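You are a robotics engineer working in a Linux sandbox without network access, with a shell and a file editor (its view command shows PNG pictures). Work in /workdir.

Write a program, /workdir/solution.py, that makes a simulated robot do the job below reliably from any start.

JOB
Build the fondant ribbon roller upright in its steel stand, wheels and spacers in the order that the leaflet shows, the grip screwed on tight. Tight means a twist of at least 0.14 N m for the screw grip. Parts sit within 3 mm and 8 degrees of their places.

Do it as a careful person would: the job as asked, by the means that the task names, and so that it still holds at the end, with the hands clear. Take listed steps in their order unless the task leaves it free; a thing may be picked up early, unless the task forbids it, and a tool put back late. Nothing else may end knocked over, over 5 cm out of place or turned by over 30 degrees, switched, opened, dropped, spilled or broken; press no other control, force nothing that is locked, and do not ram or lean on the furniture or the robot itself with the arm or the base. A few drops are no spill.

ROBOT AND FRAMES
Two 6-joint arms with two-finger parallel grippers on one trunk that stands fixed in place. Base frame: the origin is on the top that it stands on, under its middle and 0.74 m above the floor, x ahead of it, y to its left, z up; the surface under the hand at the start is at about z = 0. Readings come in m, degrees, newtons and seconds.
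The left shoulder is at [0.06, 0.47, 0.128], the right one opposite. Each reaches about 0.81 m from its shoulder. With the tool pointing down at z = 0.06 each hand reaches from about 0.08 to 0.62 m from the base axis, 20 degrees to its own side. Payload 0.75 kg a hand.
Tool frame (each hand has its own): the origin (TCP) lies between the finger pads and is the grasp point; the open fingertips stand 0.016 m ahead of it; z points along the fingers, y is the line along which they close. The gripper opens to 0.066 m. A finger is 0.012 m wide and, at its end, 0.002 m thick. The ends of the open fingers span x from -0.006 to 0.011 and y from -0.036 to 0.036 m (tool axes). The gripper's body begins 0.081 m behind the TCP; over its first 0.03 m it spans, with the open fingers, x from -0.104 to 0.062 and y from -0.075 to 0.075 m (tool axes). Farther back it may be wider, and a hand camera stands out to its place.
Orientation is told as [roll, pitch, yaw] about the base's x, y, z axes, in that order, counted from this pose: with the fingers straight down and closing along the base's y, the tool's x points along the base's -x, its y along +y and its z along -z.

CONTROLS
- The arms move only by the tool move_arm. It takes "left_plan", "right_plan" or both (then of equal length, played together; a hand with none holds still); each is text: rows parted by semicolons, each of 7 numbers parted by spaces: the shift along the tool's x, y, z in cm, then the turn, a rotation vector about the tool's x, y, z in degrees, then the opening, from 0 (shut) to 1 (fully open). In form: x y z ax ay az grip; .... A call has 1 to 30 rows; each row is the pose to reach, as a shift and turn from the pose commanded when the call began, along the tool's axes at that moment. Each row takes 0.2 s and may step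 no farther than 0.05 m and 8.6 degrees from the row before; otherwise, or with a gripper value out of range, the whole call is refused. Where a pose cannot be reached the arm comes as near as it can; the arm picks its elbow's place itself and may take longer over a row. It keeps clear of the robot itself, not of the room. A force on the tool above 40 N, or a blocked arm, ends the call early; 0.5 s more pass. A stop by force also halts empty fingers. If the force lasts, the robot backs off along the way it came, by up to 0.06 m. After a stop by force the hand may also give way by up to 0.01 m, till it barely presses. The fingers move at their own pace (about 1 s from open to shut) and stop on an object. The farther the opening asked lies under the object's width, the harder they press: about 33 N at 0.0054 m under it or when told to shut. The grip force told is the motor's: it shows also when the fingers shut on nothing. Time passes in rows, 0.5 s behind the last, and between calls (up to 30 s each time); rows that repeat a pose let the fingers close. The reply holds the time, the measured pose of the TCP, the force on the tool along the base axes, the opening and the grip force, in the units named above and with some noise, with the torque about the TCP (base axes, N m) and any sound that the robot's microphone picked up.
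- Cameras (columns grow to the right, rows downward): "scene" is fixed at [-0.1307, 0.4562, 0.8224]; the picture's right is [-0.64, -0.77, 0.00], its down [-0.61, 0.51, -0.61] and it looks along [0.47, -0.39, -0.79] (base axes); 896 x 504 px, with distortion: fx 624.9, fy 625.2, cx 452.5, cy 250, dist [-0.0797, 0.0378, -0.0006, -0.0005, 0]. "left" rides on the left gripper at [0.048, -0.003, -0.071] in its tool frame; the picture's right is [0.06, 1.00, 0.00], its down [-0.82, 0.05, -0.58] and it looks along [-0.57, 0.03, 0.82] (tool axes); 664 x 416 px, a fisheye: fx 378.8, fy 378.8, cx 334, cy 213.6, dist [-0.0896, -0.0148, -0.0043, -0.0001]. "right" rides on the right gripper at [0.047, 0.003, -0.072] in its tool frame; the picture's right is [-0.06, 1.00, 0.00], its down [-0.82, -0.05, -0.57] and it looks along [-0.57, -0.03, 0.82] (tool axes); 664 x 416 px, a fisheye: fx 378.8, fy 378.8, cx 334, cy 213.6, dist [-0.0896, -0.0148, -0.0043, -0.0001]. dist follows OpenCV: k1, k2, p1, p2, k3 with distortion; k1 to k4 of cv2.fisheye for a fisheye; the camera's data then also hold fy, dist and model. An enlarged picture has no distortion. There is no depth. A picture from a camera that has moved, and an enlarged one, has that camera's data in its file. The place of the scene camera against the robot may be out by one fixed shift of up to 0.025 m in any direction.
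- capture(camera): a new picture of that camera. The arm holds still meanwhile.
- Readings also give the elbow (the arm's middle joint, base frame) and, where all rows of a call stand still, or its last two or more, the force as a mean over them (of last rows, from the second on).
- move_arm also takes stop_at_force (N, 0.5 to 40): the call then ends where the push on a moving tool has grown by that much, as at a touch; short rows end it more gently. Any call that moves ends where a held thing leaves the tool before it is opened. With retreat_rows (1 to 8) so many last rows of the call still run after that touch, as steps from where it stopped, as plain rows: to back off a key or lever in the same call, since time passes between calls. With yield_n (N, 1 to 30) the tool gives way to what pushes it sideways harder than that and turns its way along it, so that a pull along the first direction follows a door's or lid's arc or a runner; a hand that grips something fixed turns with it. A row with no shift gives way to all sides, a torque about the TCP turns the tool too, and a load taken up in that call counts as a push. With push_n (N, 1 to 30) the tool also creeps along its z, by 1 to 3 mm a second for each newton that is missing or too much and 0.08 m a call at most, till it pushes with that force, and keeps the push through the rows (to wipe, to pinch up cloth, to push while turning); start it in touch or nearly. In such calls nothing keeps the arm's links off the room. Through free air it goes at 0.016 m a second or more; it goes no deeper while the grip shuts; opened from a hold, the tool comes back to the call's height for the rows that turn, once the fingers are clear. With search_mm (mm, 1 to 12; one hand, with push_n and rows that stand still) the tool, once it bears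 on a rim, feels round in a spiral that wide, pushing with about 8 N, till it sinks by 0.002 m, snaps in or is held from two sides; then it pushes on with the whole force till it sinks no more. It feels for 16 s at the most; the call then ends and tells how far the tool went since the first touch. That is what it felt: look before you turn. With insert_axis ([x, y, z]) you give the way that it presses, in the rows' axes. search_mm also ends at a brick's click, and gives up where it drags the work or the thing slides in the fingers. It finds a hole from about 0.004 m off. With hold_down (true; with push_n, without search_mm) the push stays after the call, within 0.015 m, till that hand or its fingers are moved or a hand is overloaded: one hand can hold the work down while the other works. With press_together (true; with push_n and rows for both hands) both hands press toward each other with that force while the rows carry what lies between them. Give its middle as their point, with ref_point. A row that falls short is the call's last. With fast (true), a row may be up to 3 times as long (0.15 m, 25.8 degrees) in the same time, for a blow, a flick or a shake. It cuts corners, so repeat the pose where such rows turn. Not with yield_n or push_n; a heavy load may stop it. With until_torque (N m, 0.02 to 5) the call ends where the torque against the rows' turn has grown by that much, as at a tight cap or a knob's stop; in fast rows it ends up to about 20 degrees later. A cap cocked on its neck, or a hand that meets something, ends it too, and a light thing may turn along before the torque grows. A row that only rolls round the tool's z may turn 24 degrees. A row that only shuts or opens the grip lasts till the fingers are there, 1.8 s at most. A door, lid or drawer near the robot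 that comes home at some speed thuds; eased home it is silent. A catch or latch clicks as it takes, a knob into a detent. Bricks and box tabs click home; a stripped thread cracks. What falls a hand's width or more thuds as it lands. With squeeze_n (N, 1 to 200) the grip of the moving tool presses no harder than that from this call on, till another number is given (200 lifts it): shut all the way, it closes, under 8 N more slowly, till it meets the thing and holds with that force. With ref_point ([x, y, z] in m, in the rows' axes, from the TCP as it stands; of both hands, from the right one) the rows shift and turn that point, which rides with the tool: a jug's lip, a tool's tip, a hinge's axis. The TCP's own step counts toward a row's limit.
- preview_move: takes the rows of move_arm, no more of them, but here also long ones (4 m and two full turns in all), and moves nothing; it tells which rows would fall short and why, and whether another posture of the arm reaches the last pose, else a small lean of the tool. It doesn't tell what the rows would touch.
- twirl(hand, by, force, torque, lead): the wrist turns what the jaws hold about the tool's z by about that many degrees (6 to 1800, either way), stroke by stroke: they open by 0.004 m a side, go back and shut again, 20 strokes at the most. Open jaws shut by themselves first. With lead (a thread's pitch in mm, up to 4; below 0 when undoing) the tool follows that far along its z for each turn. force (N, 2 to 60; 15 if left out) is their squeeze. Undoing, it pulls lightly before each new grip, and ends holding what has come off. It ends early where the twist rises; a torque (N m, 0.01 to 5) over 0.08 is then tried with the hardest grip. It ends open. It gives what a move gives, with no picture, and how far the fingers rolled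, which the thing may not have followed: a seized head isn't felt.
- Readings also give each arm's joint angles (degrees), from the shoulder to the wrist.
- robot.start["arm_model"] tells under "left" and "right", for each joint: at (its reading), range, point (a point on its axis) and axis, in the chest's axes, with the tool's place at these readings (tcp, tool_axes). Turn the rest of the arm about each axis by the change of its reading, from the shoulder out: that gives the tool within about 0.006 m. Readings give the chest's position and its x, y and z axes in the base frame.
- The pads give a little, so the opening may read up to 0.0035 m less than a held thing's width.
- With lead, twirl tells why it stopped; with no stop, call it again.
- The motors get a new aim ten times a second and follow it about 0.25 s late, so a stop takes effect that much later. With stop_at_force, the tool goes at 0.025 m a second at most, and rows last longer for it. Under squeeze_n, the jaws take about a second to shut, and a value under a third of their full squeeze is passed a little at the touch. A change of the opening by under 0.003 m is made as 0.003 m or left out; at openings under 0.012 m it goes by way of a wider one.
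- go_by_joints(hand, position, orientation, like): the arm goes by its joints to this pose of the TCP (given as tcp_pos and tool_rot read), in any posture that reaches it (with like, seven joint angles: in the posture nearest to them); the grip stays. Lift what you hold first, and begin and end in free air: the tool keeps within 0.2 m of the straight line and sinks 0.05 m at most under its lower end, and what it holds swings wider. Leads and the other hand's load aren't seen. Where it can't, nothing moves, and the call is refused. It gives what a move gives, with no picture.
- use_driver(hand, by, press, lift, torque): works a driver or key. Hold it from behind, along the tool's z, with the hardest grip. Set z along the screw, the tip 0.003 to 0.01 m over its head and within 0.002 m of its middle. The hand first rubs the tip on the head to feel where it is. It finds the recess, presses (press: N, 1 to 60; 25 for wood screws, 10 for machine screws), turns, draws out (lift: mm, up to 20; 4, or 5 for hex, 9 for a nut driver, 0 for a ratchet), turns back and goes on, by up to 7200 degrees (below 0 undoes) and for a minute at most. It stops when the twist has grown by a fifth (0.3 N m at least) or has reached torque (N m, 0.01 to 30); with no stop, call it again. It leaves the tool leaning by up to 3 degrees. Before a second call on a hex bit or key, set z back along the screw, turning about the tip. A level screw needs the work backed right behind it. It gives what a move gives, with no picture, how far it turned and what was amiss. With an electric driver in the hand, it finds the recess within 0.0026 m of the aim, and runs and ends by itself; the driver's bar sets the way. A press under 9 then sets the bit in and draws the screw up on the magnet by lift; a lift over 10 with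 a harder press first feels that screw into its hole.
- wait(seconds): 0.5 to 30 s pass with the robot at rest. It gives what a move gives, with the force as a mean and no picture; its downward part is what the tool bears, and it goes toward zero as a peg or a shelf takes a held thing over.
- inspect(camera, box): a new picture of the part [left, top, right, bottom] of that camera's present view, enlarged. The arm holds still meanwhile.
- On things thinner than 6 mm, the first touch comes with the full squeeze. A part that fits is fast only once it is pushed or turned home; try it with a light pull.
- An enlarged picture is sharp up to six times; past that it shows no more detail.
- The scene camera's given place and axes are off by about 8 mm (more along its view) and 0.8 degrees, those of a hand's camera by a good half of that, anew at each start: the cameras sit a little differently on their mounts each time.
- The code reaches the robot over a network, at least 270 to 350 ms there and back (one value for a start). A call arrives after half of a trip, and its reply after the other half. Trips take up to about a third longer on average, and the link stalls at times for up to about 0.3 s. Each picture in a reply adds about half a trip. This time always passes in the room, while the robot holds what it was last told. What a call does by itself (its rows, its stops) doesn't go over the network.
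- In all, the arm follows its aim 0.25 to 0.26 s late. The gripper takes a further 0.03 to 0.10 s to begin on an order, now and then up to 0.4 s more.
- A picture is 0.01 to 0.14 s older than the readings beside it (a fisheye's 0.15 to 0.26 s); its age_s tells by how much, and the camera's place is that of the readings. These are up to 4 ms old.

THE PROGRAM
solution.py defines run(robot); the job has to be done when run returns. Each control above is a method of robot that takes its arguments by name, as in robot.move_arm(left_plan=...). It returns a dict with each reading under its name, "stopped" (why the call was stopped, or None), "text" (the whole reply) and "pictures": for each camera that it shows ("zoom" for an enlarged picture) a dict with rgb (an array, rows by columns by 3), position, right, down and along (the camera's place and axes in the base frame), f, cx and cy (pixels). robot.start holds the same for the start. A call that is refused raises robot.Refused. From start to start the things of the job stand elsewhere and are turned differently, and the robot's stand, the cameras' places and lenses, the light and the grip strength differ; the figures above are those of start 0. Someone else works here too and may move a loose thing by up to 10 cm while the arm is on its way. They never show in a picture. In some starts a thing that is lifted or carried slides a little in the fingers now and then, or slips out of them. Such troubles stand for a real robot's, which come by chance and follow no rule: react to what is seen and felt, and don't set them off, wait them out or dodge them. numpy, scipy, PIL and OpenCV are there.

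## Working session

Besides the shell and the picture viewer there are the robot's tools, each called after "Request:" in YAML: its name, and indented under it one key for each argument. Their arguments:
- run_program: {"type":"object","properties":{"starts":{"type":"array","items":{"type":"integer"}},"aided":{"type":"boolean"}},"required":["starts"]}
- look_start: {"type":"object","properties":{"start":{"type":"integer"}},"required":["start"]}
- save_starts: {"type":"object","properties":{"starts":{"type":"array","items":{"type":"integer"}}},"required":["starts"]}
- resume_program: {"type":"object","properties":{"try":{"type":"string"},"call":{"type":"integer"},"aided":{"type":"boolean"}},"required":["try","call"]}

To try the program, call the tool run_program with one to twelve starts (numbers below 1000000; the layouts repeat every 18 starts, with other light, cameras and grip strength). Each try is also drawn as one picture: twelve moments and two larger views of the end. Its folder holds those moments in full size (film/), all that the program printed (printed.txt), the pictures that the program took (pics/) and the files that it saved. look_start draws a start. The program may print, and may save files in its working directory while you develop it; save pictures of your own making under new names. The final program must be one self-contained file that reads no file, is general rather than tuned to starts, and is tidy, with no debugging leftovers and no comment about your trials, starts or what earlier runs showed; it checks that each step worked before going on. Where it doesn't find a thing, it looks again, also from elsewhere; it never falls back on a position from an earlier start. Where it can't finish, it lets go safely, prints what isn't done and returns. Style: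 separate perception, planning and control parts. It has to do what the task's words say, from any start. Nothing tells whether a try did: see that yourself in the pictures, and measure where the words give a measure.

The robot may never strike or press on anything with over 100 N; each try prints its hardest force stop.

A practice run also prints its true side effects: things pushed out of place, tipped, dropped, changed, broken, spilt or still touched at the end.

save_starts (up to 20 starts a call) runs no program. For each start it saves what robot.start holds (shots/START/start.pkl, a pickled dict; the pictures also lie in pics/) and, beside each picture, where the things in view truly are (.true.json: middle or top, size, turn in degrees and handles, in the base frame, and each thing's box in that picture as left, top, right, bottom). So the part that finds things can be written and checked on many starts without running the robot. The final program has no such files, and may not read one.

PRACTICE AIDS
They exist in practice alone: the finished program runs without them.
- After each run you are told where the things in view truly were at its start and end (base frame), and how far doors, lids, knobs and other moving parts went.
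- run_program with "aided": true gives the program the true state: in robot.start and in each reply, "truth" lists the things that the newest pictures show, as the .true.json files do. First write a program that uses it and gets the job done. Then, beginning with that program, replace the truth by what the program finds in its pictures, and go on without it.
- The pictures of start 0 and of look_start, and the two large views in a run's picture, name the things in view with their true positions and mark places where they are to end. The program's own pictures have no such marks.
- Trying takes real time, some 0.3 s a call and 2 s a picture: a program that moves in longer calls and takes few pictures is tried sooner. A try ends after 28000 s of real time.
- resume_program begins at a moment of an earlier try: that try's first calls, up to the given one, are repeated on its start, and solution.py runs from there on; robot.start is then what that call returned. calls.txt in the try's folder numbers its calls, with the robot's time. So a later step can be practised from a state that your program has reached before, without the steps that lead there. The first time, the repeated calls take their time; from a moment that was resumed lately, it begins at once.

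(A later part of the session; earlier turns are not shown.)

```bash
cd /workdir; for s in 58 60 62 66 68 71; do echo "=== $s"; sed -n '/== 12 call/,$p' runs/012_start$s/trace.txt | grep -v "^ rate" | cut -c1-200; done
```

```text
=== 58
== 12 call 294 t=617
 take #75 c298 screw  lk 0.61 sup 0.33/118 moved [ 1.2 -0.5 -0.3] [ 0.  -1.4  0.2] arm=right tilt=52.1521 rest=True
 shut  miss=[ 0.2 -0.5  0.4] gap=0.0257
 hand #76 c308 screw  lk 0.96 sup 0.53/102 moved [-1.5  0.7  0.8] [ 2.2  1.1 -0.1] 
 down  miss=[ 0.5  0.8 -0.5]
 take #77 c316 screw  lk 0.85 sup 0.47/165 moved [ 0.1 -0.6  0. ] [0. 0. 0.] arm=left tilt=0.0 rest=False
 shut  miss=[-0.2  0.  -0.8] gap=0.0257
 hand #78 c328 screw  lk 0.64 sup 0.35/114 moved [-1.1  0.7  1.8] [-2.2 -2.1 -0. ] 
 tip #79 c328  lk 0.51 sup 0.51/47 moved [ 1.1 -0.1  0. ] [0. 0. 0.] 
 hand #80 c330 screw  lk 0.77 sup 0.42/106 moved [ 0.1 -0.  -1.6] [2.2 1.8 0. ] 
 over  miss=[ 0.  -0.1 -1.1] turn=[ 0.1 -0.1 -0. ]
== over call 331 t=718
 in  miss=[ 1.2 -0.3  1.7] force=[7.3, -9.1, 4.8]
 stroke  snug=False spin=114.4815 at=[ 0.2  0.2 12.8] f=[4.6, -6.0, -0.3] t=[0.05, -0.12, 0.04] gap=0.0261
 stroke  snug=False spin=114.8728 at=[ 1.7 -1.  11.9] f=[-0.4, 0.4, 5.1] t=[0.03, 0.04, 0.03] gap=0.0265
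 stroke  snug=False spin=114.926 at=[-1.   0.9 12.8] f=[4.8, -5.7, -0.7] t=[0.0, -0.04, 0.04] gap=0.0269
 stroke  snug=False spin=114.9344 at=[ 1.4  0.2 10.3] f=[-4.1, 3.7, 2.7] t=[0.14, 0.1, 0.08] gap=0.0265
 stroke  snug=False spin=114.8189 at=[-0.7  1.3 13.7] f=[3.9, -4.4, -0.1] t=[0.15, 0.08, 0.08] gap=0.0265
 stroke  snug=False spin=114.6842 at=[ 1.4  0.3 11.9] f=[-0.9, 1.8, 6.2] t=[0.13, 0.13, 0.06] gap=0.0265
 stroke  snug=False spin=114.7512 at=[-1.   1.7 14.7] f=[6.5, -8.6, 1.0] t=[0.17, 0.07, 0.03] gap=0.0265
 stroke  snug=False spin=114.7579 at=[ 1.5 -0.8 11.6] f=[-2.4, 1.6, 3.6] t=[-0.08, -0.09, 0.02] gap=0.0265
 stroke  snug=False spin=114.9745 at=[-1.2  2.6 14.8] f=[6.3, -8.0, 0.6] t=[0.17, 0.07, 0.09] gap=0.0261
   stop c385 move_arm: stopped in row 14 (left hand): the torque grew by the amount asked; the commanded pose is now the measured one
 stroke  snug=True spin=-18.2413 at=[ 1.6 -0.1 13.3] f=[-4.6, 5.3, -5.0] t=[-0.16, -0.29, -0.02] gap=0.0261
   stop c390 move_arm: stopped in row 9 (left hand): the torque grew by the amount asked; the commanded pose is now the measured one
 tighten  tight=True spin=-104.5816
 built #81 c394 screw  lk 0.75 sup 0.41/165 moved [0.  0.4 0.4] [ 0.  0. -0.] 
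== 13 call 394 t=963
=== 60
== 12 call 312 t=670
 take #77 c314 screw  lk 1.02 sup 0.56/106 moved [ 1.2 -0.5 -0.2] [-0.9 -1.  -0.2] arm=left tilt=16.2807 rest=True
 shut  miss=[-0.3  0.2 -1.4] gap=0.0291
 hand #78 c320 screw  lk 0.86 sup 0.47/85 moved [-0.4  0.7 -1.3] [ 0.5 -0.5 -0.2] 
 down  miss=[-0.1  1.4 -0.3]
 take #79 c327 screw  lk 0.94 sup 0.52/105 moved [ 0.3  0.1 -0.3] [-0.8 -0.8  0.5] arm=left tilt=43.0 rest=True
 shut  miss=[-0.4  0.5 -0.7] gap=0.0258
 hand #80 c335 screw  lk 0.83 sup 0.46/89 moved [-0.3  0.7 -1.3] [-1.1 -1.9 -0. ] 
 down  miss=[ 0.2 -0.3  0.5]
 take #81 c341 screw  lk 0.72 sup 0.40/161 moved [-0.2 -0.9  0. ] [0. 0. 0.] arm=left tilt=0.0 rest=False
 shut  miss=[-0.   0.1  0.4] gap=0.0265
 hand #82 c349 screw  lk 0.75 sup 0.41/109 moved [-1.   1.2  0.2] [-0.4 -0.2 -0. ] 
 tip #83 c349  lk 0.52 sup 0.52/47 moved [ 1.6 -0.   0. ] [0. 0. 0.] 
 hand #84 c351 screw  lk 0.81 sup 0.44/108 moved [ 0.  -0.   0.1] [-0.4 -0.3 -0. ] 
 over  miss=[-0.2  0.2 -0.3] turn=[ 0.  -0.  -0.2]
== over call 352 t=783
 in  miss=[ 1.6 -0.6  1. ] force=[2.2, -4.6, 11.9]
 stroke  snug=False spin=113.0911 at=[-0.1 -1.3 11.2] f=[7.8, -7.9, 4.4] t=[0.3, 0.33, 0.06] gap=0.0255
 stroke  snug=False spin=114.7557 at=[ 1.7  0.3 10.8] f=[-1.3, 3.0, 1.5] t=[-0.22, -0.02, 0.04] gap=0.0265
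 stroke  snug=False spin=114.8566 at=[-1.4  1.  14.1] f=[4.8, -6.1, 0.8] t=[0.33, 0.2, 0.03] gap=0.0265
 stroke  snug=False spin=114.4209 at=[-1.6 -1.3 11.2] f=[-1.5, 2.1, 2.5] t=[-0.19, -0.04, 0.09] gap=0.0265
 stroke  snug=False spin=114.749 at=[ 0.6  2.  11.6] f=[5.3, -4.6, -0.1] t=[0.07, 0.0, 0.03] gap=0.0265
 stroke  snug=False spin=114.6489 at=[ 1.2 -1.5 11. ] f=[0.0, 1.1, 4.9] t=[-0.23, -0.16, 0.07] gap=0.0265
 stroke  snug=False spin=114.9697 at=[ 0.2  1.3 14.5] f=[7.0, -9.2, 3.3] t=[0.18, 0.11, 0.03] gap=0.0262
 stroke  snug=False spin=114.6911 at=[ 0.  -1.5 12.2] f=[-0.1, 0.3, 7.8] t=[-0.02, 0.05, 0.08] gap=0.0262
 stroke  snug=False spin=114.6889 at=[ 0.3  1.2 15.7] f=[2.7, -3.7, -0.6] t=[0.08, 0.02, 0.01] gap=0.0262
   stop c402 move_arm: stopped in row 13 (left hand): the torque grew by the amount asked; the commanded pose is now the measured one
 stroke  snug=True spin=-19.7281 at=[ 2.  -3.1 12.4] f=[-1.8, 2.2, -3.1] t=[-0.06, -0.11, -0.02] gap=0.0262
   stop c407 move_arm: stopped in row 19 (left hand): the torque grew by the amount asked; the commanded pose is now the measured one
 tighten  tight=True spin=-89.8638
 built #85 c411 screw  lk 0.82 sup 0.45/164 moved [ 1.   0.5 -0.2] [ 0.  0. -0.] 
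== 13 call 411 t=1029
=== 62
== 12 call 363 t=819
 take #90 c366 screw  lk 1.26 sup 0.69/97 moved [ 0.6 -0.4  0. ] [-0.3 -0.4 -0.2] arm=right tilt=16.36 rest=True
 shut  miss=[ 0.4  0.2 -0.8] gap=0.0263
 hand #91 c375 screw  lk 1.12 sup 0.62/87 moved [-0.2 -0.3  0.3] [ 0.3 -0.6 -0.2] 
 down  miss=[ 1.2  0.5 -0.8]
 take #92 c381 screw  lk 1.03 sup 0.57/107 moved [ 0.  -1.6 -0.2] [-0.5 -0.5  0.6] arm=right tilt=43.0 rest=True
 shut  miss=[-0.2  0.6 -0.6] gap=0.0265
!! the arm has no free way @['screw_on_grip', 'fetch', 'put_down', 'travel', 'route']
== trouble call 387 t=893
!! the arm has no free way @['screw_on_grip', 'over_rod', 'look_past', 'travel', 'route']
== trouble call 388 t=898
!! the arm has no free way @['screw_on_grip', 'over_rod', 'look_past', 'travel', 'route']
== trouble call 389 t=902
 down  miss=[ 0.7 -0.4 -1.3]
 map  parts=1 views=24 odd=[('screw grip', ([  62.4, -280.4,    0. ]), ([0., 0., 1.]))]
 take #93 c449 screw  lk 1.05 sup 0.58/127 moved [-1.3 -0.3  0. ] [ 0.  0. -0.] arm=right tilt=20.0 rest=True
 shut  miss=[0.2 0.5 0.2] gap=0.0259
 hand #94 c457 screw  lk 1.11 sup 0.61/97 moved [-0.2 -0.9 -0.6] [-0.3 -0.   0.1] 
 down  miss=[-0.8  0.  -0. ]
 take #95 c464 screw  lk 0.65 sup 0.36/162 moved [-0.8  0.8  0. ] [0. 0. 0.] arm=left tilt=0.0 rest=False
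 shut  miss=[0.2 0.7 1.2] gap=0.0263
 hand #96 c474 screw  lk 0.78 sup 0.43/111 moved [ 1.  -0.1  0.3] [-0.6 -0.5  0. ] 
 tip #97 c474  lk 0.36 sup 0.36/47 moved [0.6 0.9 0. ] [0. 0. 0.] 
 hand #98 c476 screw  lk 0.71 sup 0.39/108 moved [ 0.1  0.1 -0. ] [-0.1 -0.2 -0. ] 
 over  miss=[0.2 0.3 2.9] turn=[-0.2 -0.   0.2]
== over call 478 t=1120
 in  miss=[0.6 0.4 1.3] force=[9.6, -18.1, 7.3]
   stop c480 move_arm: stopped in row 16 (left hand): the held thing left the tool; the commanded pose is now the measured one
!! the left arm stopped: stopped in row 16 (left hand): the held thing left the tool; the commanded pose is now the measured one @['screw_on_grip', 'screw_down', 'screw', 'follow', 'send']
== trouble call 483 t=1132
 map  parts=1 views=24 odd=[('screw grip', ([304.3,  16.5, 159. ]), ([0., 0., 1.]))]
 take #99 c538 screw  lk 0.62 sup 0.34/164 moved [0.6 0.9 0. ] [0. 0. 0.] arm=left tilt=0.0 rest=False
 shut  miss=[0.4 0.2 0.5] gap=0.0263
 stroke  snug=False spin=114.7819 at=[-0.7 -0.5 11.1] f=[-4.2, 9.3, -0.9] t=[-0.09, 0.06, 0.05] gap=0.0263
 stroke  snug=False spin=114.571 at=[ 2.4  3.2 13.1] f=[7.0, -13.0, 2.1] t=[-0.14, -0.06, 0.06] gap=0.0266
 stroke  snug=False spin=114.8985 at=[-1.6 -0.9 10.8] f=[4.7, -8.5, 14.3] t=[0.12, 0.09, 0.06] gap=0.0266
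 stroke  snug=False spin=114.7984 at=[ 0.2  1.7 18. ] f=[0.8, -4.3, 0.2] t=[-0.09, -0.01, 0.04] gap=0.0265
 stroke  snug=False spin=114.6264 at=[-1.5 -1.5 11.1] f=[0.4, -0.8, 9.1] t=[-0.02, 0.01, 0.04] gap=0.0266
 stroke  snug=False spin=114.8489 at=[ 0.4  4.2 12.2] f=[4.5, -9.6, -0.2] t=[0.01, 0.11, 0.05] gap=0.0268
 stroke  snug=False spin=114.7509 at=[-1.3 -2.1 10.5] f=[0.4, 2.6, 6.3] t=[-0.26, 0.0, 0.02] gap=0.0266
 stroke  snug=False spin=114.8534 at=[-0.5  1.3 13.2] f=[3.1, -7.0, -0.5] t=[-0.09, 0.01, 0.04] gap=0.0266
 stroke  snug=False spin=114.6397 at=[-1.2 -1.6 10.4] f=[-4.0, 9.3, 0.4] t=[-0.18, 0.04, 0.02] gap=0.0266
   stop c595 move_arm: stopped in row 14 (left hand): the torque grew by the amount asked; the commanded pose is now the measured one
 stroke  snug=True spin=-12.7332 at=[-0.2  0.5 17.6] f=[-2.2, 6.5, -4.4] t=[-0.13, -0.15, 0.02] gap=0.0263
 tighten  tight=False spin=-58.7793
   stop c602 move_arm: stopped in row 18 (left hand): the held thing left the tool; the commanded pose is now the measured one
!! the left arm stopped: stopped in row 18 (left hand): the held thing left the tool; the commanded pose is now the measured one @['screw_on_grip', 'screw_down', 'screw', 'follow', 'send']
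== trouble call 605 t=1522
 map  parts=1 views=24 odd=[('screw grip', ([304.8,  17.2, 147. ]), ([0., 0., 1.]))]
 take #100 c659 screw  lk 0.62 sup 0.34/163 moved [0.4 0.9 0. ] [0. 0. 0.] arm=left tilt=0.0 rest=False
 shut  miss=[-0.4 -0.2 -0.2] gap=0.0263
   stop c668 move_arm: stopped in row 15 (left hand): the torque grew by the amount asked; the commanded pose is now the measured one
 stroke  snug=True spin=-20.5504 at=[-0.9 -0.  -0.2] f=[-3.2, 6.5, -1.0] t=[-0.4, -0.04, -0.08] gap=0.0263
   stop c673 move_arm: stopped in row 12 (left hand): the torque grew by the amount asked; the commanded pose is now the measured one
 tighten  tight=True spin=-100.8104
 built #101 c677 screw  lk 0.57 sup 0.31/163 moved [-0.4 -0.9  0.3] [0. 0. 0.] 
== 13 call 677 t=1673
=== 66
== 12 call 328 t=763
 take #80 c330 screw  lk 0.95 sup 0.52/109 moved [ 0.   0.3 -0.3] [0.4 0.2 0.4] arm=right tilt=4.594 rest=True
 shut  miss=[ 0.  -0.1 -0.4] gap=0.0257
 hand #81 c337 screw  lk 1.11 sup 0.61/89 moved [ 0.4 -1.1 -0.8] [0.6 0.5 0. ] 
 down  miss=[-0.2  0.2 -1.3]
 take #82 c343 screw  lk 0.65 sup 0.36/107 moved [-2.6 -0.4 -0.3] [-1.  -1.  -1.7] arm=right tilt=43.0 rest=True
 shut  miss=[ 0.3 -0.6 -0.4] gap=0.0261
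 hand #83 c350 screw  lk 0.89 sup 0.49/98 moved [ 4.4  0.2 -4.3] [ 0.5 -0.8  0.5] 
 down  miss=[ 0.2 -0.6 -0.8]
 take #84 c356 screw  lk 0.54 sup 0.29/166 moved [-0.3 -1.   0. ] [0. 0. 0.] arm=right tilt=0.0 rest=False
 shut  miss=[-0.4  0.2  1. ] gap=0.0261
 hand #85 c362 screw  lk 0.80 sup 0.44/107 moved [ 0.   0.5 -2.1] [ 0.5 -0.4 -0. ] 
 tip #86 c362  lk 0.51 sup 0.51/47 moved [-1.2 -0.3  0. ] [0. 0. 0.] 
 hand #87 c364 screw  lk 0.83 sup 0.46/107 moved [-0.   0.1 -0.1] [ 0.   0.1 -0. ] 
 over  miss=[-0.3  0.1  0.8] turn=[-0.1 -0.1  0.1]
== over call 366 t=877
 in  miss=[-1.2 -0.6  1.1] force=[8.2, 15.9, 7.6]
 stroke  snug=False spin=114.1954 at=[-0.8 -2.1 13. ] f=[0.5, 1.0, -3.3] t=[0.19, 0.0, 0.06] gap=0.0261
 stroke  snug=False spin=114.7656 at=[ 1.5 -0.2 11.1] f=[0.6, 2.7, 7.4] t=[-0.08, 0.12, 0.08] gap=0.0265
 stroke  snug=False spin=114.7784 at=[-1.3 -0.2 14.3] f=[6.6, 11.1, 1.8] t=[-0.12, 0.09, 0.07] gap=0.0265
 stroke  snug=False spin=114.9511 at=[1.1 1.4 9.7] f=[-3.3, -3.0, 2.1] t=[0.25, -0.04, 0.06] gap=0.0265
 stroke  snug=False spin=114.6032 at=[-2.4  1.2 13.1] f=[3.4, 7.8, 1.4] t=[-0.06, 0.0, 0.06] gap=0.0265
 stroke  snug=False spin=114.9633 at=[ 1.7  0.9 11.6] f=[-0.3, 1.8, 7.8] t=[-0.14, 0.07, 0.11] gap=0.0261
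 stroke  snug=False spin=114.7232 at=[-2.5  1.  13.5] f=[4.0, 7.9, -0.7] t=[-0.09, 0.0, 0.08] gap=0.0265
 stroke  snug=False spin=114.7738 at=[1.5 0.5 9. ] f=[-5.8, -7.9, -1.0] t=[0.35, -0.17, 0.05] gap=0.0265
 stroke  snug=False spin=114.4853 at=[-3.  -0.1 13.4] f=[-1.4, -2.8, -0.4] t=[0.39, -0.26, 0.06] gap=0.0261
   stop c418 move_arm: stopped in row 5 (right hand): the torque grew by the amount asked; the commanded pose is now the measured one
 stroke  snug=True spin=32.1816 at=[ 0.7  1.  12.3] f=[4.0, 10.1, 5.7] t=[-0.31, 0.14, -0.1] gap=0.0261
   stop c423 move_arm: stopped in row 6 (right hand): the torque grew by the amount asked; the commanded pose is now the measured one
 tighten  tight=True spin=-110.0083
 built #88 c427 screw  lk 0.65 sup 0.36/164 moved [-1.7  0.7  0.8] [0. 0. 0.] 
== 13 call 427 t=1132
=== 68
== 12 call 326 t=678
 take #79 c328 screw  lk 1.06 sup 0.58/106 moved [-0.9 -0.6 -0.1] [ 0.1 -0.6  0. ] arm=left tilt=17.4254 rest=True
 shut  miss=[ 0.3 -0.3 -1.6] gap=0.026
 hand #80 c337 screw  lk 0.90 sup 0.49/82 moved [-0.3  0.8 -0. ] [-0.4 -0.5 -0. ] 
 down  miss=[-0.2  0.5 -0.2]
 take #81 c343 screw  lk 0.97 sup 0.53/138 moved [-4.3 -3.9 -0.6] [-0.4 -0.4 -1.3] arm=left tilt=51.0 rest=True
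 shut  miss=[ 0.1  0.3 -0.7] gap=0.0257
 hand #82 c354 screw  lk 0.97 sup 0.53/123 moved [ 1.3 -0.3 -1.1] [ 0.1 -0.1 -0.1] 
 down  miss=[-0.3 -0.4 -0. ]
 take #83 c360 screw  lk 0.78 sup 0.43/163 moved [1.1 1.1 0. ] [0. 0. 0.] arm=left tilt=0.0 rest=False
 shut  miss=[-0.3 -0.   0.3] gap=0.026
 hand #84 c368 screw  lk 0.77 sup 0.42/103 moved [ 1.  -1.2  0.3] [-0.7 -0.5 -0. ] 
 tip #85 c368  lk 0.57 sup 0.57/47 moved [-1.   0.6  0. ] [0. 0. 0.] 
 hand #86 c370 screw  lk 0.80 sup 0.44/100 moved [-0.  -0.1  0. ] [-0.2 -0.1  0. ] 
 over  miss=[-0.1  0.2 -3.6] turn=[ 0.1 -0.1 -0.2]
== over call 373 t=799
 in  miss=[-1.2 -0.6  1.4] force=[7.4, -8.4, 16.8]
   stop c375 move_arm: stopped in row 15 (left hand): the held thing left the tool; the commanded pose is now the measured one
!! the left arm stopped: stopped in row 15 (left hand): the held thing left the tool; the commanded pose is now the measured one @['screw_on_grip', 'screw_down', 'screw', 'follow', 'send']
== trouble call 378 t=810
 map  parts=1 views=24 odd=[('screw grip', ([351.9, 117.6, 156. ]), ([0., 0., 1.]))]
 take #87 c433 screw  lk 0.49 sup 0.27/166 moved [-0.9 -0.9  0. ] [ 0.  0. -0.] arm=left tilt=0.0 rest=False
 shut  miss=[ 0.2 -0.1  1.9] gap=0.026
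 stroke  snug=False spin=115.204 at=[-1.8 -0.5  7.8] f=[-8.3, 10.4, -4.0] t=[-0.2, 0.0, 0.03] gap=0.026
 stroke  snug=False spin=114.6708 at=[ 1.2 -0.3  7.3] f=[0.6, -2.6, 7.4] t=[-0.07, 0.11, 0.03] gap=0.0264
 stroke  snug=False spin=115.0002 at=[-2.1  1.4 10. ] f=[2.0, -1.8, 0.3] t=[0.04, -0.1, 0.07] gap=0.0267
 stroke  snug=False spin=114.7874 at=[-1.  -0.9  7.2] f=[4.6, -6.1, 11.0] t=[0.03, 0.04, 0.02] gap=0.0264
 stroke  snug=False spin=114.9185 at=[-0.8  1.8  9. ] f=[3.5, -5.1, 0.6] t=[-0.02, -0.19, 0.06] gap=0.0264
 stroke  snug=False spin=114.6637 at=[-0.4 -2.   7.1] f=[1.6, -1.6, 7.2] t=[-0.09, 0.1, 0.06] gap=0.0267
 stroke  snug=False spin=114.7257 at=[-1.2  2.8  8.9] f=[2.7, -4.6, -0.4] t=[-0.28, -0.07, 0.04] gap=0.0264
 stroke  snug=False spin=114.7328 at=[-1.3 -1.2  8.1] f=[0.0, 0.2, 5.8] t=[0.03, 0.21, 0.04] gap=0.0267
 stroke  snug=False spin=115.2182 at=[-1.1  0.9  7.8] f=[6.1, -8.5, 0.8] t=[0.16, 0.03, 0.03] gap=0.0267
   stop c489 move_arm: stopped in row 16 (left hand): the torque grew by the amount asked; the commanded pose is now the measured one
 stroke  snug=True spin=-3.3682 at=[-0.  -1.4  6.9] f=[-1.1, 2.3, -1.8] t=[-0.21, -0.12, -0.01] gap=0.0267
   stop c494 move_arm: stopped in row 12 (left hand): the torque grew by the amount asked; the commanded pose is now the measured one
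 tighten  tight=True spin=-101.396
 built #88 c498 screw  lk 0.78 sup 0.43/166 moved [-0.8 -0.7 -0.2] [ 0.  0. -0.] 
== 13 call 498 t=1186
=== 71
== 12 call 285 t=639
 take #75 c288 screw  lk 1.08 sup 0.59/106 moved [-0.3 -0.8 -0. ] [-0.6 -0.1 -0.3] arm=left tilt=36.0217 rest=True
 shut  miss=[ 0.1  0.2 -0.1] gap=0.0257
 hand #76 c297 screw  lk 0.90 sup 0.50/74 moved [-0.2  0.4  0.5] [ 0.2 -0.2  0.2] 
 down  miss=[-0.  -2.6  3.1]
!! the arm has no free way @['screw_on_grip', 'fetch', 'grasp', 'look_at', 'travel', 'route']
== trouble call 301 t=697
 map  parts=1 views=24 odd=[('screw grip', ([ 42.7, 175.3,  16.8]), ([ 0.7, -0.7, -0.1]))]
 take #77 c355 screw  lk 0.82 sup 0.45/109 moved [ 0.6 -0.2  0.2] [-0.5 -0.5 -0.1] arm=left tilt=43.0963 rest=True
 shut  miss=[-0.2  0.3 -1. ] gap=0.0257
 hand #78 c361 screw  lk 0.90 sup 0.50/86 moved [-1.5  2.4 -0.8] [ 1.1  1.2 -0. ] 
 down  miss=[ 0.2 -1.5  2.8]
 take #79 c367 screw  lk 0.70 sup 0.38/166 moved [1.1 0.6 0. ] [0. 0. 0.] arm=left tilt=0.0 rest=False
 shut  miss=[-0.  -0.1 -0.3] gap=0.0258
 hand #80 c373 screw  lk 0.75 sup 0.41/98 moved [-0.2  1.2  2.3] [-0.8  0.9  0. ] 
 tip #81 c373  lk 0.51 sup 0.51/47 moved [2.5 1.2 0. ] [0. 0. 0.] 
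 hand #82 c375 screw  lk 0.78 sup 0.43/99 moved [0.  0.1 0.1] [ 0.1 -0.1 -0. ] 
 over  miss=[-0.1 -0.5 -0.9] turn=[-0.2 -0.1 -0.1]
== over call 376 t=891
 in  miss=[1.5 0.  1.7] force=[7.4, -12.5, 3.1]
   stop c378 move_arm: stopped in row 16 (left hand): the held thing left the tool; the commanded pose is now the measured one
!! the left arm stopped: stopped in row 16 (left hand): the held thing left the tool; the commanded pose is now the measured one @['screw_on_grip', 'screw_down', 'screw', 'follow', 'send']
== trouble call 381 t=902
 map  parts=1 views=24 odd=[('screw grip', ([300.3,  71.5, 159. ]), ([0., 0., 1.]))]
 take #83 c436 screw  lk 0.70 sup 0.38/167 moved [0.1 0.3 0. ] [0. 0. 0.] arm=left tilt=0.0 rest=False
 shut  miss=[-0.3  0.6  0.6] gap=0.026
 stroke  snug=False spin=114.8248 at=[ 0.   0.2 11.4] f=[3.1, -5.8, -0.9] t=[0.17, 0.08, 0.02] gap=0.026
 stroke  snug=False spin=114.8254 at=[-1.  -1.5  9.9] f=[-3.9, 5.3, 2.3] t=[-0.25, -0.14, 0.04] gap=0.0265
 stroke  snug=False spin=114.9491 at=[ 1.1  2.2 15.6] f=[3.0, -5.0, -0.3] t=[-0.12, -0.07, 0.05] gap=0.0265
 stroke  snug=False spin=114.8582 at=[-0.3  0.  10.4] f=[0.7, -1.7, 5.5] t=[-0.12, -0.07, 0.06] gap=0.0265
 stroke  snug=False spin=114.8533 at=[ 0.6 -0.5  9.2] f=[-0.7, 1.4, 2.6] t=[-0.27, -0.14, 0.08] gap=0.0269
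 stroke  snug=False spin=114.8931 at=[-2.3  0.8 16.3] f=[4.6, -7.8, 0.3] t=[0.09, 0.14, 0.01] gap=0.0262
 stroke  snug=False spin=114.9724 at=[ 1.4 -1.2  9.3] f=[-0.8, -0.4, 3.1] t=[-0.21, -0.18, 0.07] gap=0.0265
 stroke  snug=False spin=114.7296 at=[-0.7 -0.6  8.7] f=[3.4, -5.0, 9.1] t=[0.11, 0.17, 0.07] gap=0.0265
 stroke  snug=False spin=114.6236 at=[-0.7  1.2 15.9] f=[2.7, -5.1, 0.2] t=[0.12, 0.18, 0.07] gap=0.0262
   stop c492 move_arm: stopped in row 15 (left hand): the torque grew by the amount asked; the commanded pose is now the measured one
 stroke  snug=True spin=-13.1623 at=[ 0.1 -0.4 11.4] f=[-0.6, 1.9, -2.1] t=[-0.28, -0.14, -0.06] gap=0.0262
   stop c497 move_arm: stopped in row 10 (left hand): the torque grew by the amount asked; the commanded pose is now the measured one
 tighten  tight=True spin=-102.3382
 built #84 c501 screw  lk 0.69 sup 0.38/167 moved [ 1.7 -0.4  0.7] [ 0.  0. -0.] 
== 13 call 501 t=1287
```

```bash
cd /workdir && echo "=== 54"; sed -n '/== 11 call/,$p' runs/012_start54/trace.txt | grep -v "^ rate" | cut -c1-220 | head -40; echo "=== 56"; sed -n '/== 12 call/,$p' runs/012_start56/trace.txt | grep -v "^ rate" | cut -c1-220 | head -70
```

```text
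=== 54
== 11 call 306 t=643
 take #69 c308 washer lk 1.04 sup 0.78/87 moved [-2.2 -0.1  0. ] [0. 0. 0.] arm=left tilt=0.0 rest=False
 shut  miss=[ 0.7  0.4 -3.4] gap=0.0311
!! the hand has no room to put the part down @['mount', 'onto_rod', 'over_rod', 'placing', 'best_placing']
== trouble call 316 t=661
!! the hand has no room to put the part down @['mount', 'onto_rod', 'over_rod', 'placing', 'best_placing']
== trouble call 317 t=666
!! the hand has no room to put the part down @['mount', 'onto_rod', 'over_rod', 'placing', 'best_placing']
== trouble call 318 t=668
 down  miss=[ 0.5  0.9 -0.7]
 map  parts=1 views=72 odd=[('screw grip', ([330.3, -11.3,  16.3]), ([-1. ,  0.2, -0.1]))]
!! no loose washer was found @['mount', 'fetch']
== trouble call 473 t=1050
 map  parts=1 views=72 odd=[('screw grip', ([330.4, -11.3,  15.9]), ([-1. ,  0.2, -0.1]))]
!! no loose washer was found @['mount', 'fetch']
== trouble call 624 t=1444
 map  parts=1 views=72 odd=[('screw grip', ([330.4, -11.3,  16.5]), ([-1. ,  0.2, -0.1]))]
!! no loose washer was found @['mount', 'fetch']
== trouble call 775 t=1833
Traceback (most recent call last):
  File "solution.py", line 2117, in run
    try: dev_run(_R)
         ~~~~~~~^^^^
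  File "solution.py", line 2123, in dev_run
    job.reach_stage(k); checkpoint(job,str(k))
    ~~~~~~~~~~~~~~~^^^
  File "solution.py", line 2041, in reach_stage
    self.recover()
    ~~~~~~~~~~~~^^
  File "solution.py", line 2032, in recover
    self.look_again()
    ~~~~~~~~~~~~~~~^^
  File "solution.py", line 1796, in look_again
    views += self.visit(arm, self.middle, station)
             ~~~~~~~~~~^^^^^^^^^^^^^^^^^^^^^^^^^^^
  File "solution.py", line 1766, in visit
    self.travel(arm, joints)
    ~~~~~~~~~~~^^^^^^^^^^^^^
  File "solution.py", line 1752, in travel
    arm.follow(path)
=== 56
== 12 call 307 t=636
 take #75 c310 screw  lk 0.94 sup 0.52/96 moved [-1.3  0.4 -0.2] [ 0.3 -0.5 -0.3] arm=left tilt=3.8221 rest=True
 shut  miss=[-0.2 -0.   0.8] gap=0.0264
 hand #76 c321 screw  lk 0.88 sup 0.49/92 moved [ 0.3 -1.2 -0.4] [ 0.7 -0.7  0. ] 
 down  miss=[ 0.9 -1.7  0.7]
 take #77 c327 screw  lk 0.91 sup 0.50/146 moved [ 0.3 -0.7  0.2] [-0.4  0.4 -0. ] arm=left tilt=51.0 rest=True
 shut  miss=[-0.6 -0.   0.9] gap=0.0264
 hand #78 c336 screw  lk 0.89 sup 0.49/136 moved [ 0.3 -1.4 -1. ] [-0.2 -0.5 -0.4] 
 down  miss=[ 0.3 -0.2  0.7]
 take #79 c342 screw  lk 0.77 sup 0.42/161 moved [ 1.3 -0.1  0. ] [0. 0. 0.] arm=left tilt=0.0 rest=False
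 shut  miss=[-0.5  1.2 -0.5] gap=0.0264
 hand #80 c354 screw  lk 0.70 sup 0.39/106 moved [-0.4 -0.2  1.2] [-0.6  0.3  0. ] 
 tip #81 c354  lk 0.52 sup 0.52/47 moved [1.4 1.8 0. ] [0. 0. 0.] 
 hand #82 c356 screw  lk 0.75 sup 0.41/106 moved [-0.1 -0.   0. ] [-0.  0.  0.] 
 over  miss=[ 0.1 -1.1  4.1] turn=[-0.6  0.1 -0.1]
== over call 360 t=774
 in  miss=[ 2.3 -1.8  4.8] force=[8.2, -10.3, 5.5]
 stroke  snug=False spin=114.827 at=[ 5.7 -5.6 18.1] f=[3.1, -5.0, -1.5] t=[0.05, -0.01, 0.04] gap=0.0264
 stroke  snug=False spin=114.9943 at=[ 0.8  0.2 21.3] f=[3.2, -5.6, 0.4] t=[-0.05, 0.03, 0.01] gap=0.0264
   c371 ['heard: thud, thud']
!! the fingers did not get the screw grip @['screw_on_grip', 'screw_down']
== trouble call 376 t=831
 map  parts=1 views=24 odd=[('screw grip', ([379.5,  72.4,  32.3]), ([ 0.9, -0.1, -0.4]))]
 take #83 c432 screw  lk 0.31 sup 0.17/111 moved [ 2.6 -1.5 -0.1] [0.1 1.  3. ] arm=left tilt=45.8906 rest=True
!! the screw grip is not where it was @['screw_on_grip', 'fetch', 'grasp']
== trouble call 432 t=970
 map  parts=1 views=24 odd=[('screw grip', ([380.5,  70.9,  33.8]), ([ 0.9, -0. , -0.5]))]
 take #84 c487 screw  lk 0.42 sup 0.23/123 moved [-0.3 -2.6  0.1] [0.  0.1 4.1] arm=left tilt=30.5479 rest=True
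 shut  miss=[-0.9  1.3 -5. ] gap=0.0306
 hand #85 c500 screw  lk 0.34 sup 0.19/118 moved [0.3 0.4 5.6] [-3.3 -3.2 -0. ] 
!! the screw grip cannot be made out between the fingers @['screw_on_grip', 'fetch', 'put_down', 'check']
== trouble call 500 t=1127
 hand #86 c504 screw  lk 0.44 sup 0.24/118 moved [-1.9  5.5  0.9] [4.5 1.2 0.1] 
 tip #87 c504  lk 0.38 sup 0.38/36 moved [0.4 2.1 0. ] [0. 0. 0.] 
 hand #88 c506 screw  lk 0.51 sup 0.28/116 moved [-1.7  6.4 -3.1] [11.5  3.1  0.4] 
 over  miss=[ 0.1 -1.4  6.1] turn=[-1.7 -0.4 -0.1]
== over call 510 t=1159
 in  miss=[2.1 0.2 5.4] force=[1.5, -1.5, 8.0]
Traceback (most recent call last):
  File "solution.py", line 2006, in screw_on_grip
    self.screw_down()
    ~~~~~~~~~~~~~~~^^
  File "solution.py", line 1973, in screw_down
    arm.glide(shifted(arm.pose(), -UP * MM))
    ~~~~~~~~~^^^^^^^^^^^^^^^^^^^^^^^^^^^^^^^
  File "solution.py", line 1613, in glide
    self.follow(straight(self.chain, self.pose(), pose, step), np.clip(bias, -0.15 * DEG, 0.15 * DEG), **options)
    ~~~~~~~~~~~^^^^^^^^^^^^^^^^^^^^^^^^^^^^^^^^^^^^^^^^^^^^^^^^^^^^^^^^^^^^^^^^^^^^^^^^^^^^^^^^^^^^^^^^^^^^^^^^^^
  File "solution.py", line 1606, in follow
    self.send(commands + commands[-1:], **options)
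    ~~~~~~~~~^^^^^^^^^^^^^^^^^^^^^^^^^^^^^^^^^^^^^
  File "solution.py", line 1587, in send
    self.reply = self.robot.move_arm(**{self.side + "_plan": plan}, **options)
                 ~~~~~~~~~~~~~~~~~~~^^^^^^^^^^^^^^^^^^^^^^^^^^^^^^^^^^^^^^^^^^
  File "solution.py", line 2104, in f
    t=_tm.time(); r=getattr(s._r,name)(**kw); d=s.strip(r); d['real']=_tm.time()-t; s.t=d.get('t',s.t); s.log.append((name,kw,d))
                    ~~~~~~~~~~~~~~~~~~^^^^^^
Refused: row 1 steps farther than a row can; nothing moved

During handling of the above exception, another exception occurred:

Traceback (most recent call last):
  File "solution.py", line 2117, in run
    try: dev_run(_R)
         ~~~~~~~^^^^
```

```bash
cd /workdir && cat src/k_room.py src/l_grasps.py
```

```text
# ----------------------------------------------------------------------------
# Planning: the room that the hands have
# ----------------------------------------------------------------------------


def disk(radius):
    span = np.arange(-int(radius), int(radius) + 1)
    return (np.hypot(span[:, None], span) <= radius + 0.3).astype(np.uint8)


def carried(poses, points):
    """Points of the tool frame at each of many tool poses."""
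    return np.einsum("pij,nj->pni", poses[:, :3, :3], points) + poses[:, None, :3, 3]


@functools.lru_cache
def finger_points(gap):
    return np.vstack([points for solid in finger_solids(gap)
                      for points in (solid.surface(14 * MM), [p for p in solid.surface(4 * MM) if p[2] > -8 * MM])])


BODY_POINTS = np.vstack([solid.surface(16 * MM) for solid in HAND_BODY])


class HeightMap:
    """The height of whatever stands on the top, grown by a series of margins."""

    CELL = 2 * MM
    CORNERS = WORK_AREA + [[-0.2], [0.2]]
    MARGINS = np.array([0, 2, 4, 7, 10, 14, 20, 28]) * MM
    ROBOT = [((0.0, 0.0), 0.05, 0.6), ((0.06, 0.47), 0.10, 0.16), ((0.06, -0.47), 0.10, 0.16)]  # place, radius, height

    def __init__(self, clutter, parts):
        self.top = np.zeros(np.int32((self.CORNERS[1] - self.CORNERS[0]) / self.CELL), np.float32)
        np.maximum.at(self.top, self.cells(clutter), clutter[:, 2])
        self.top = cv2.dilate(self.top, disk(1))
        for place, radius, height in self.ROBOT:
            self.add_column(circle(radius, height, 20)[0] + [*place, 0])
        for part in parts:
            for solid in part.kind.shape.solids:
                self.add_column(to_world(part.pose, solid.corners))
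        self.levels = [cv2.dilate(self.top, disk(margin / self.CELL)) + margin for margin in self.MARGINS]

    def cells(self, points):
        index = np.clip(np.rint((points[..., :2] - self.CORNERS[0]) / self.CELL).astype(int), 0, np.array(self.top.shape) - 1)
        return index[..., 0], index[..., 1]

    def add_column(self, corners):
        column = np.zeros_like(self.top)
        outline = cv2.convexHull(np.int32((corners[:, 1::-1] - self.CORNERS[0, ::-1]) / self.CELL * 16))
        self.top = np.maximum(self.top, cv2.fillConvexPoly(column, outline, float(corners[:, 2].max()), shift=4))

    def room(self, points):
        """For each set of points, the widest margin that all of them keep; below zero if they keep none."""
        rows, columns = self.cells(points)
        room, clear = np.full(len(points), -MM), np.arange(len(points))
        for margin, level in zip(self.MARGINS, self.levels):
            clear = clear[np.all(points[clear, :, 2] > level[rows[clear], columns[clear]], 1)]
            room[clear] = margin
        return room

    def rooms(self, chain, joints, gap, load=None):
        """The room of the fingers (with the points of a load), and that of the hand's body and the arm."""
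        tools, elbows, wrists, _ = chain.links(joints)
        shares = np.linspace(0, 1, 8)[:, None, None]
        links = np.concatenate([elbows + shares * (wrists - elbows), elbows + shares / 3 * (chain.shoulder - elbows)])
        arm_clear = self.room(links.swapaxes(0, 1) - 0.03 * UP) >= self.MARGINS[-1]
        fingers = finger_points(round(gap, 3))
        return (self.room(carried(tools, fingers if load is None else np.vstack([fingers, load]))),
                np.where(arm_clear, self.room(carried(tools, BODY_POINTS)), -MM))

    def free_spots(self, radius):
        """Places on the bare top in front of the robot with nothing within radius, the roomiest first."""
        taken = cv2.morphologyEx(np.uint8(self.top > 0), cv2.MORPH_CLOSE, disk(8))
        space = ndimage.distance_transform_edt(~ndimage.binary_fill_holes(taken)) * self.CELL
        places = level_grid((0.06, -0.36), (0.50, 0.37), 0, 0.02).reshape(-1, 3)
        spots = []
        for place in places[np.argsort(-space[self.cells(places)])]:
            if space[self.cells(place)] > radius and all(length(place - spot) > 0.05 for spot in spots):
                spots.append(place)
        return spots[:14]


class Scene:
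    """All that is known to stand on the top."""

    def __init__(self, stand):
        self.stand, self.axis = Part(STAND, stand), shifted(stand, UP * SOCKET_FLOOR)
        self.built, self.loose, self.pegs, self.clutter = [], [], [], np.zeros((0, 3))

    def seat(self):
        """The pose of the next part when it is in its place."""
        return shifted(self.axis, UP * sum(FLANGE_TOP if part.kind is SPINDLE else part.kind.height for part in self.built))

    def tip(self):
        return to_world(self.axis, UP * SPINDLE.height)

    def on_axis(self, part):
        return part.pose[2, 2] > np.cos(8 * DEG) and length(part.pose[:2, 3] - self.axis[:2, 3]) < 4 * MM

    def add_built(self, part):
        part.pose = self.seat()
        self.loose.remove(part)
        self.built.append(part)

    def parts(self):
        return [self.stand] + self.built + self.loose

    def update(self, loose, points):
        """Takes over newly found loose parts, and as clutter the points that no known thing explains."""
        self.loose = loose
        self.pegs = [peg for peg in self.pegs if all(part.distance(peg.pose[:3, 3] + UP * PEG_SEAT) > 5 * MM for part in loose)]
        self.pegs += [Part(PEG, frame(part.pose[:3, 3] * [1, 1, 0])) for part in loose if self.on_peg(part)]
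        for part in self.parts() + self.pegs:
            distance, smear = part.distance(points), 0.035 if part.kind in RINGS else 0.02
            apart = (distance > smear) | (points[:, 2] > part.corners()[:, 2].max() + 8 * MM) | (points[:, 2] < 1.5 * BOARD_TOP)
            points = points[(distance > 8 * MM) & apart]
        low = points[:, 2] < 2 * BOARD_TOP
        points[low, 2] = BOARD_TOP / 2  # a fingertip may graze a board, if there is no better way
        self.clutter = np.vstack([self.without_specks(points[low], 0), self.without_specks(points[~low], 0.025)])

    def without_specks(self, points, smear):
        """Leaves out patches that are small, or that are only the smear which stereo draws round a known part."""
        cells = tuple(np.int32((points[:, :2] - HeightMap.CORNERS[0]) / (6 * MM)).T)
        taken = np.zeros(np.max(cells, 1, initial=0) + 1, bool)
        taken[cells] = True
        patch = ndimage.label(taken, np.ones((3, 3)))[0][cells]
        apart = np.all([part.distance(points) > smear for part in self.parts()], 0)
        return points[np.bincount(patch, apart)[patch] > 25]

    @staticmethod
    def on_peg(part):
        return part.kind in RINGS and upright(part.pose) and part.pose[2, 3] == PEG_SEAT

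    def heights(self, without=None):
        return HeightMap(self.clutter, [part for part in self.parts() + self.pegs if part is not without])

    def heights_for_taking(self, part):
        """The heights with the ground under a ring that is off its peg: the fingers cannot reach below it."""
        things = self.parts() + self.pegs
        if part.kind in RINGS and not self.on_peg(part):
            things.append(Part(MAT, frame([*part.pose[:2, 3], max(part.corners()[:, 2].min() - MM, 0)])))
        return HeightMap(self.clutter, things)


# ----------------------------------------------------------------------------
# Planning: grasps, and the steps that bring a part to its place
# ----------------------------------------------------------------------------

Grasp = namedtuple("Grasp", "pose width cost final", defaults=[False])  # pose: the tool in the part's frame; final: fit for mounting it
Goal = namedtuple("Goal", "poses entry")  # where a part may be let go, best first; it comes down from the height entry
HOVER = 0.05  # the hands come down on loose parts from this far above
SPINS = frame(axes=about(2, np.arange(24) * 15 * DEG))


def grasp_across(height, width, lean, depth, cost=0.0, final=False, x=PAD_X):
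    """Fingers on either side of a part's axis at this height, leaning from it by lean degrees; lengths in mm."""
    return Grasp(frame(UP * height * MM, tool_axes(0, lean * DEG)) @ frame([-x, 0, -depth * MM]), width * MM, cost, final)


SCREWING_GRASP = grasp_across(17, 27.7, 0, 8, final=True, x=0.0)


def grasps_of(part):
    kind, steep = part.kind, [sign * lean for lean in (35, 42, 50, 57) for sign in (-1, 1)]
    if kind is SPINDLE:
        return ([grasp_across(height, 12, lean, 8, cost + abs(lean) / 10, final=lean == 0)
                 for height, cost in ((110, 0), (132, 1)) for lean in (0, -10, 10, -20, 20)]
                + [grasp_across(76, 12, lean, 8, 4) for lean in steep]
                + [grasp_across(69, 12, lean, 8) for lean in (-110, -90, -70, 70, 90, 110)])
    if kind is GRIP:
        by_ends = [Grasp(frame(UP * 23.6 * MM, about(0, sign * np.pi / 2)) @ frame([-PAD_X, 0, -7.5 * MM]), 47.3 * MM, 1.5)
                   for sign in (-1, 1)]
        return ([SCREWING_GRASP] + by_ends + [grasp_across(32, 27.7, lean, 8, 0.5) for lean in (-20, 20, -160, 160, 180)]
                + [grasp_across(26, 27.7, lean, 8) for lean in steep + [-140, -130, 130, 140]]
                + [grasp_across(height, 27.7, lean, depth, cost + abs(height - 24) / 15) for height in (13, 24, 36)
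                   for lean in (-110, -90, -70, 70, 90, 110) for depth, cost in ((8, 0), (12, 1.5))])
    leans = [0, -10, 10, -20, 20, -30, 30] + [-42, 42, -50, 50, -90, 90] * (not Scene.on_peg(part))
    return [grasp_across(kind.height / MM / 2, kind.width / MM, lean, depth, cost + min(abs(lean), 50) / 10, final=True)
            for lean in leans for depth, cost in ((8, 0), (11.5, 1.5), (14.5, 4))]


def opening_for(grasp):
    return min(grasp.width + 16 * MM, FULL_GAP)


def goal_of(kind, scene):
    """Where the next part may be let go: rings slide the last of the way, and the grip is set on the rod's tip."""
    if kind is SPINDLE:
        return Goal(scene.seat() @ frame(np.outer((1, 8, 15), UP) * MM), STAND.height + 0.02)
    entry = scene.tip()[2] + 0.012
    if kind is GRIP:
        return Goal(frame([scene.tip() - UP * 3 * MM]), entry)
    poses = scene.seat() @ frame(np.outer((3, 7, 11, 15, 20, 26, 33), UP) * MM)
    return Goal(poses[poses[:, 2, 3] < entry - 0.02], entry)


def posture_costs(chain, tools, rise, heights, gap):
    """How awkward each tool pose is; infinite where it, or the way down to it from rise above, is out of reach or blocked."""
    joints, above = chain.joints(tools), chain.joints(shifted(tools, np.multiply.outer(rise, UP)))
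    costs = np.full(len(tools), np.inf)
    possible = chain.allowed(joints) & chain.allowed(above) & (np.abs(above - joints).max(-1) < 50 * DEG)
    possible &= np.abs(tools[:, 2, 1]) < np.sin(25 * DEG)
    if possible.any():
        fingers, body = heights.rooms(chain, joints[possible], gap)
        spare = np.minimum(np.minimum(above - chain.LOW, chain.HIGH - above), np.minimum(joints - chain.LOW, chain.HIGH - joints))
        costs[possible] = (np.interp(fingers / MM, [-1, 0, 2, 4, 7], [np.inf, 5, 2, 0.5, 0])
                           + np.interp(body / MM, [2, 4, 7, 10, 14, 20, 28], [np.inf, 12, 6, 3, 1.5, 0.5, 0])
                           + np.sum(np.maximum(1 - spare[possible] / (20 * DEG), 0), 1) * 2
                           + np.abs(joints[possible, 5]) / np.pi + 12 * np.abs(tools[possible, 2, 1]))
    return np.nan_to_num(costs, nan=np.inf, posinf=np.inf)


def level_y(pose):
    """The pose turned about its own z axis so that, if it leans, its y axis is level."""
    if upright(pose):
        return pose
    y = unit(np.cross(UP, pose[:3, 2]))
    return frame(pose[:3, 3], np.c_[np.cross(y, pose[:3, 2]), y, pose[:3, 2]])


def cost_table(chains, heights, poses, grasps, rise=HOVER):
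    """Posture costs by a part's pose, arm, grasp and turn about the part's axis."""
    spun = np.array([level_y(pose) for pose in poses])[:, None] @ SPINS
    rise = np.repeat(np.broadcast_to(rise, len(poses)), len(SPINS))
    table = [[posture_costs(chain, (spun @ grasp.pose).reshape(-1, 4, 4), rise, heights, opening_for(grasp)).reshape(spun.shape[:2])
              for grasp in grasps] for chain in chains]
    return np.moveaxis(np.array(table), 2, 0)


def resting_poses(kind, heights):
    """Poses in which a part can be put down on the way, to be taken again otherwise."""
    poses = []
    for spot in heights.free_spots(kind.width / 2 + 0.02):
        poses.append(frame(spot))
        if kind in (SPINDLE, GRIP, WIDE_SPACER):
            lean, height = RESTS[kind][0]
            poses += [frame(spot + UP * height, about(2, yaw) @ about(1, lean)) @ frame(-middle_of(kind))
                      for yaw in np.arange(8) * np.pi / 4]
    axis = np.linspace(0, kind.height, 8)[:, None] * UP
    return [pose for pose in poses
            if not heights.levels[-1][heights.cells(to_world(pose, axis))].max() > HeightMap.MARGINS[-1] + MM]


Step = namedtuple("Step", "arm grasp tool rest")  # take the part with the tool here; put it down at rest, unless that is None


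def plan_step(chains, scene, part, goal):
    """The next step on the cheapest way of a part to its goal: straight there, or by one or two regrasps."""
    grasps, heights = grasps_of(part), scene.heights(without=part)
    own = np.array([grasp.cost for grasp in grasps])
    taking = cost_table(chains, scene.heights_for_taking(part), [part.pose], grasps)[0]
    placing = cost_table(chains, heights, goal.poses, grasps, goal.entry - goal.poses[:, 2, 3])
    placing = (placing + 0.6 * np.arange(len(placing))[:, None, None, None]).min(0)
    placing = placing.reshape(placing.shape[:2] + (4, 6)).min(2).max(2) if part.kind is SPINDLE else placing.min(2)
    placing[:, [not grasp.final for grasp in grasps]] = np.inf
    regrasp = 20.0 if part.kind in RINGS else 10.0
    onward, rests = [placing], [None]
    if (taking.min(2) + own + placing).min() > regrasp:
        poses = resting_poses(part.kind, heights)
        if poses:
            resting = cost_table(chains, heights, poses, grasps).min(3)
            after = placing
            for _ in range(2):
                via = resting + (resting + own + after).min((1, 2))[:, None, None] + regrasp
                after = np.minimum(placing, via.min(0))
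            onward, rests = onward + list(via), rests + poses
    total = np.array(onward) + taking.min(2) + own
    if not np.isfinite(total.min()):
        raise Trouble(f"no hand has room to move the {part.kind.name}")
    rest, arm, grasp = np.unravel_index(total.argmin(), total.shape)
    tool = level_y(part.pose) @ SPINS[taking[arm, grasp].argmin()] @ grasps[grasp].pose
    return Step(arm, grasps[grasp], tool, rests[rest])


def plan_regrip(chains, scene, grip):
    """The step that takes hold of the screw grip where it sits on the rod."""
    costs = cost_table(chains, scene.heights(without=grip), [grip.pose], [SCREWING_GRASP], 5 * MM)[0, :, 0]
    if not np.isfinite(costs.min()):
        raise Trouble("no hand reaches the screw grip on the rod")
    arm, spin = np.unravel_index(costs.argmin(), costs.shape)
    return Step(arm, SCREWING_GRASP, grip.pose @ SPINS[spin] @ SCREWING_GRASP.pose, None)


def best_placing(chain, heights, goal, held, gap, spins=SPINS):
    """Of a goal's poses, turned about their axes, the one that the arm reaches best with the part as it is held."""
    poses = goal.poses[:, None] @ spins
    rise = (goal.entry - poses[..., 2, 3]).ravel()
    costs = posture_costs(chain, (poses @ inverse(held)).reshape(-1, 4, 4), rise, heights, gap).reshape(poses.shape[:2])
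    costs += 0.6 * np.arange(len(poses))[:, None]
    if not np.isfinite(costs.min()):
        raise Trouble("the hand has no room to put the part down")
    return poses[np.unravel_index(costs.argmin(), costs.shape)]
```

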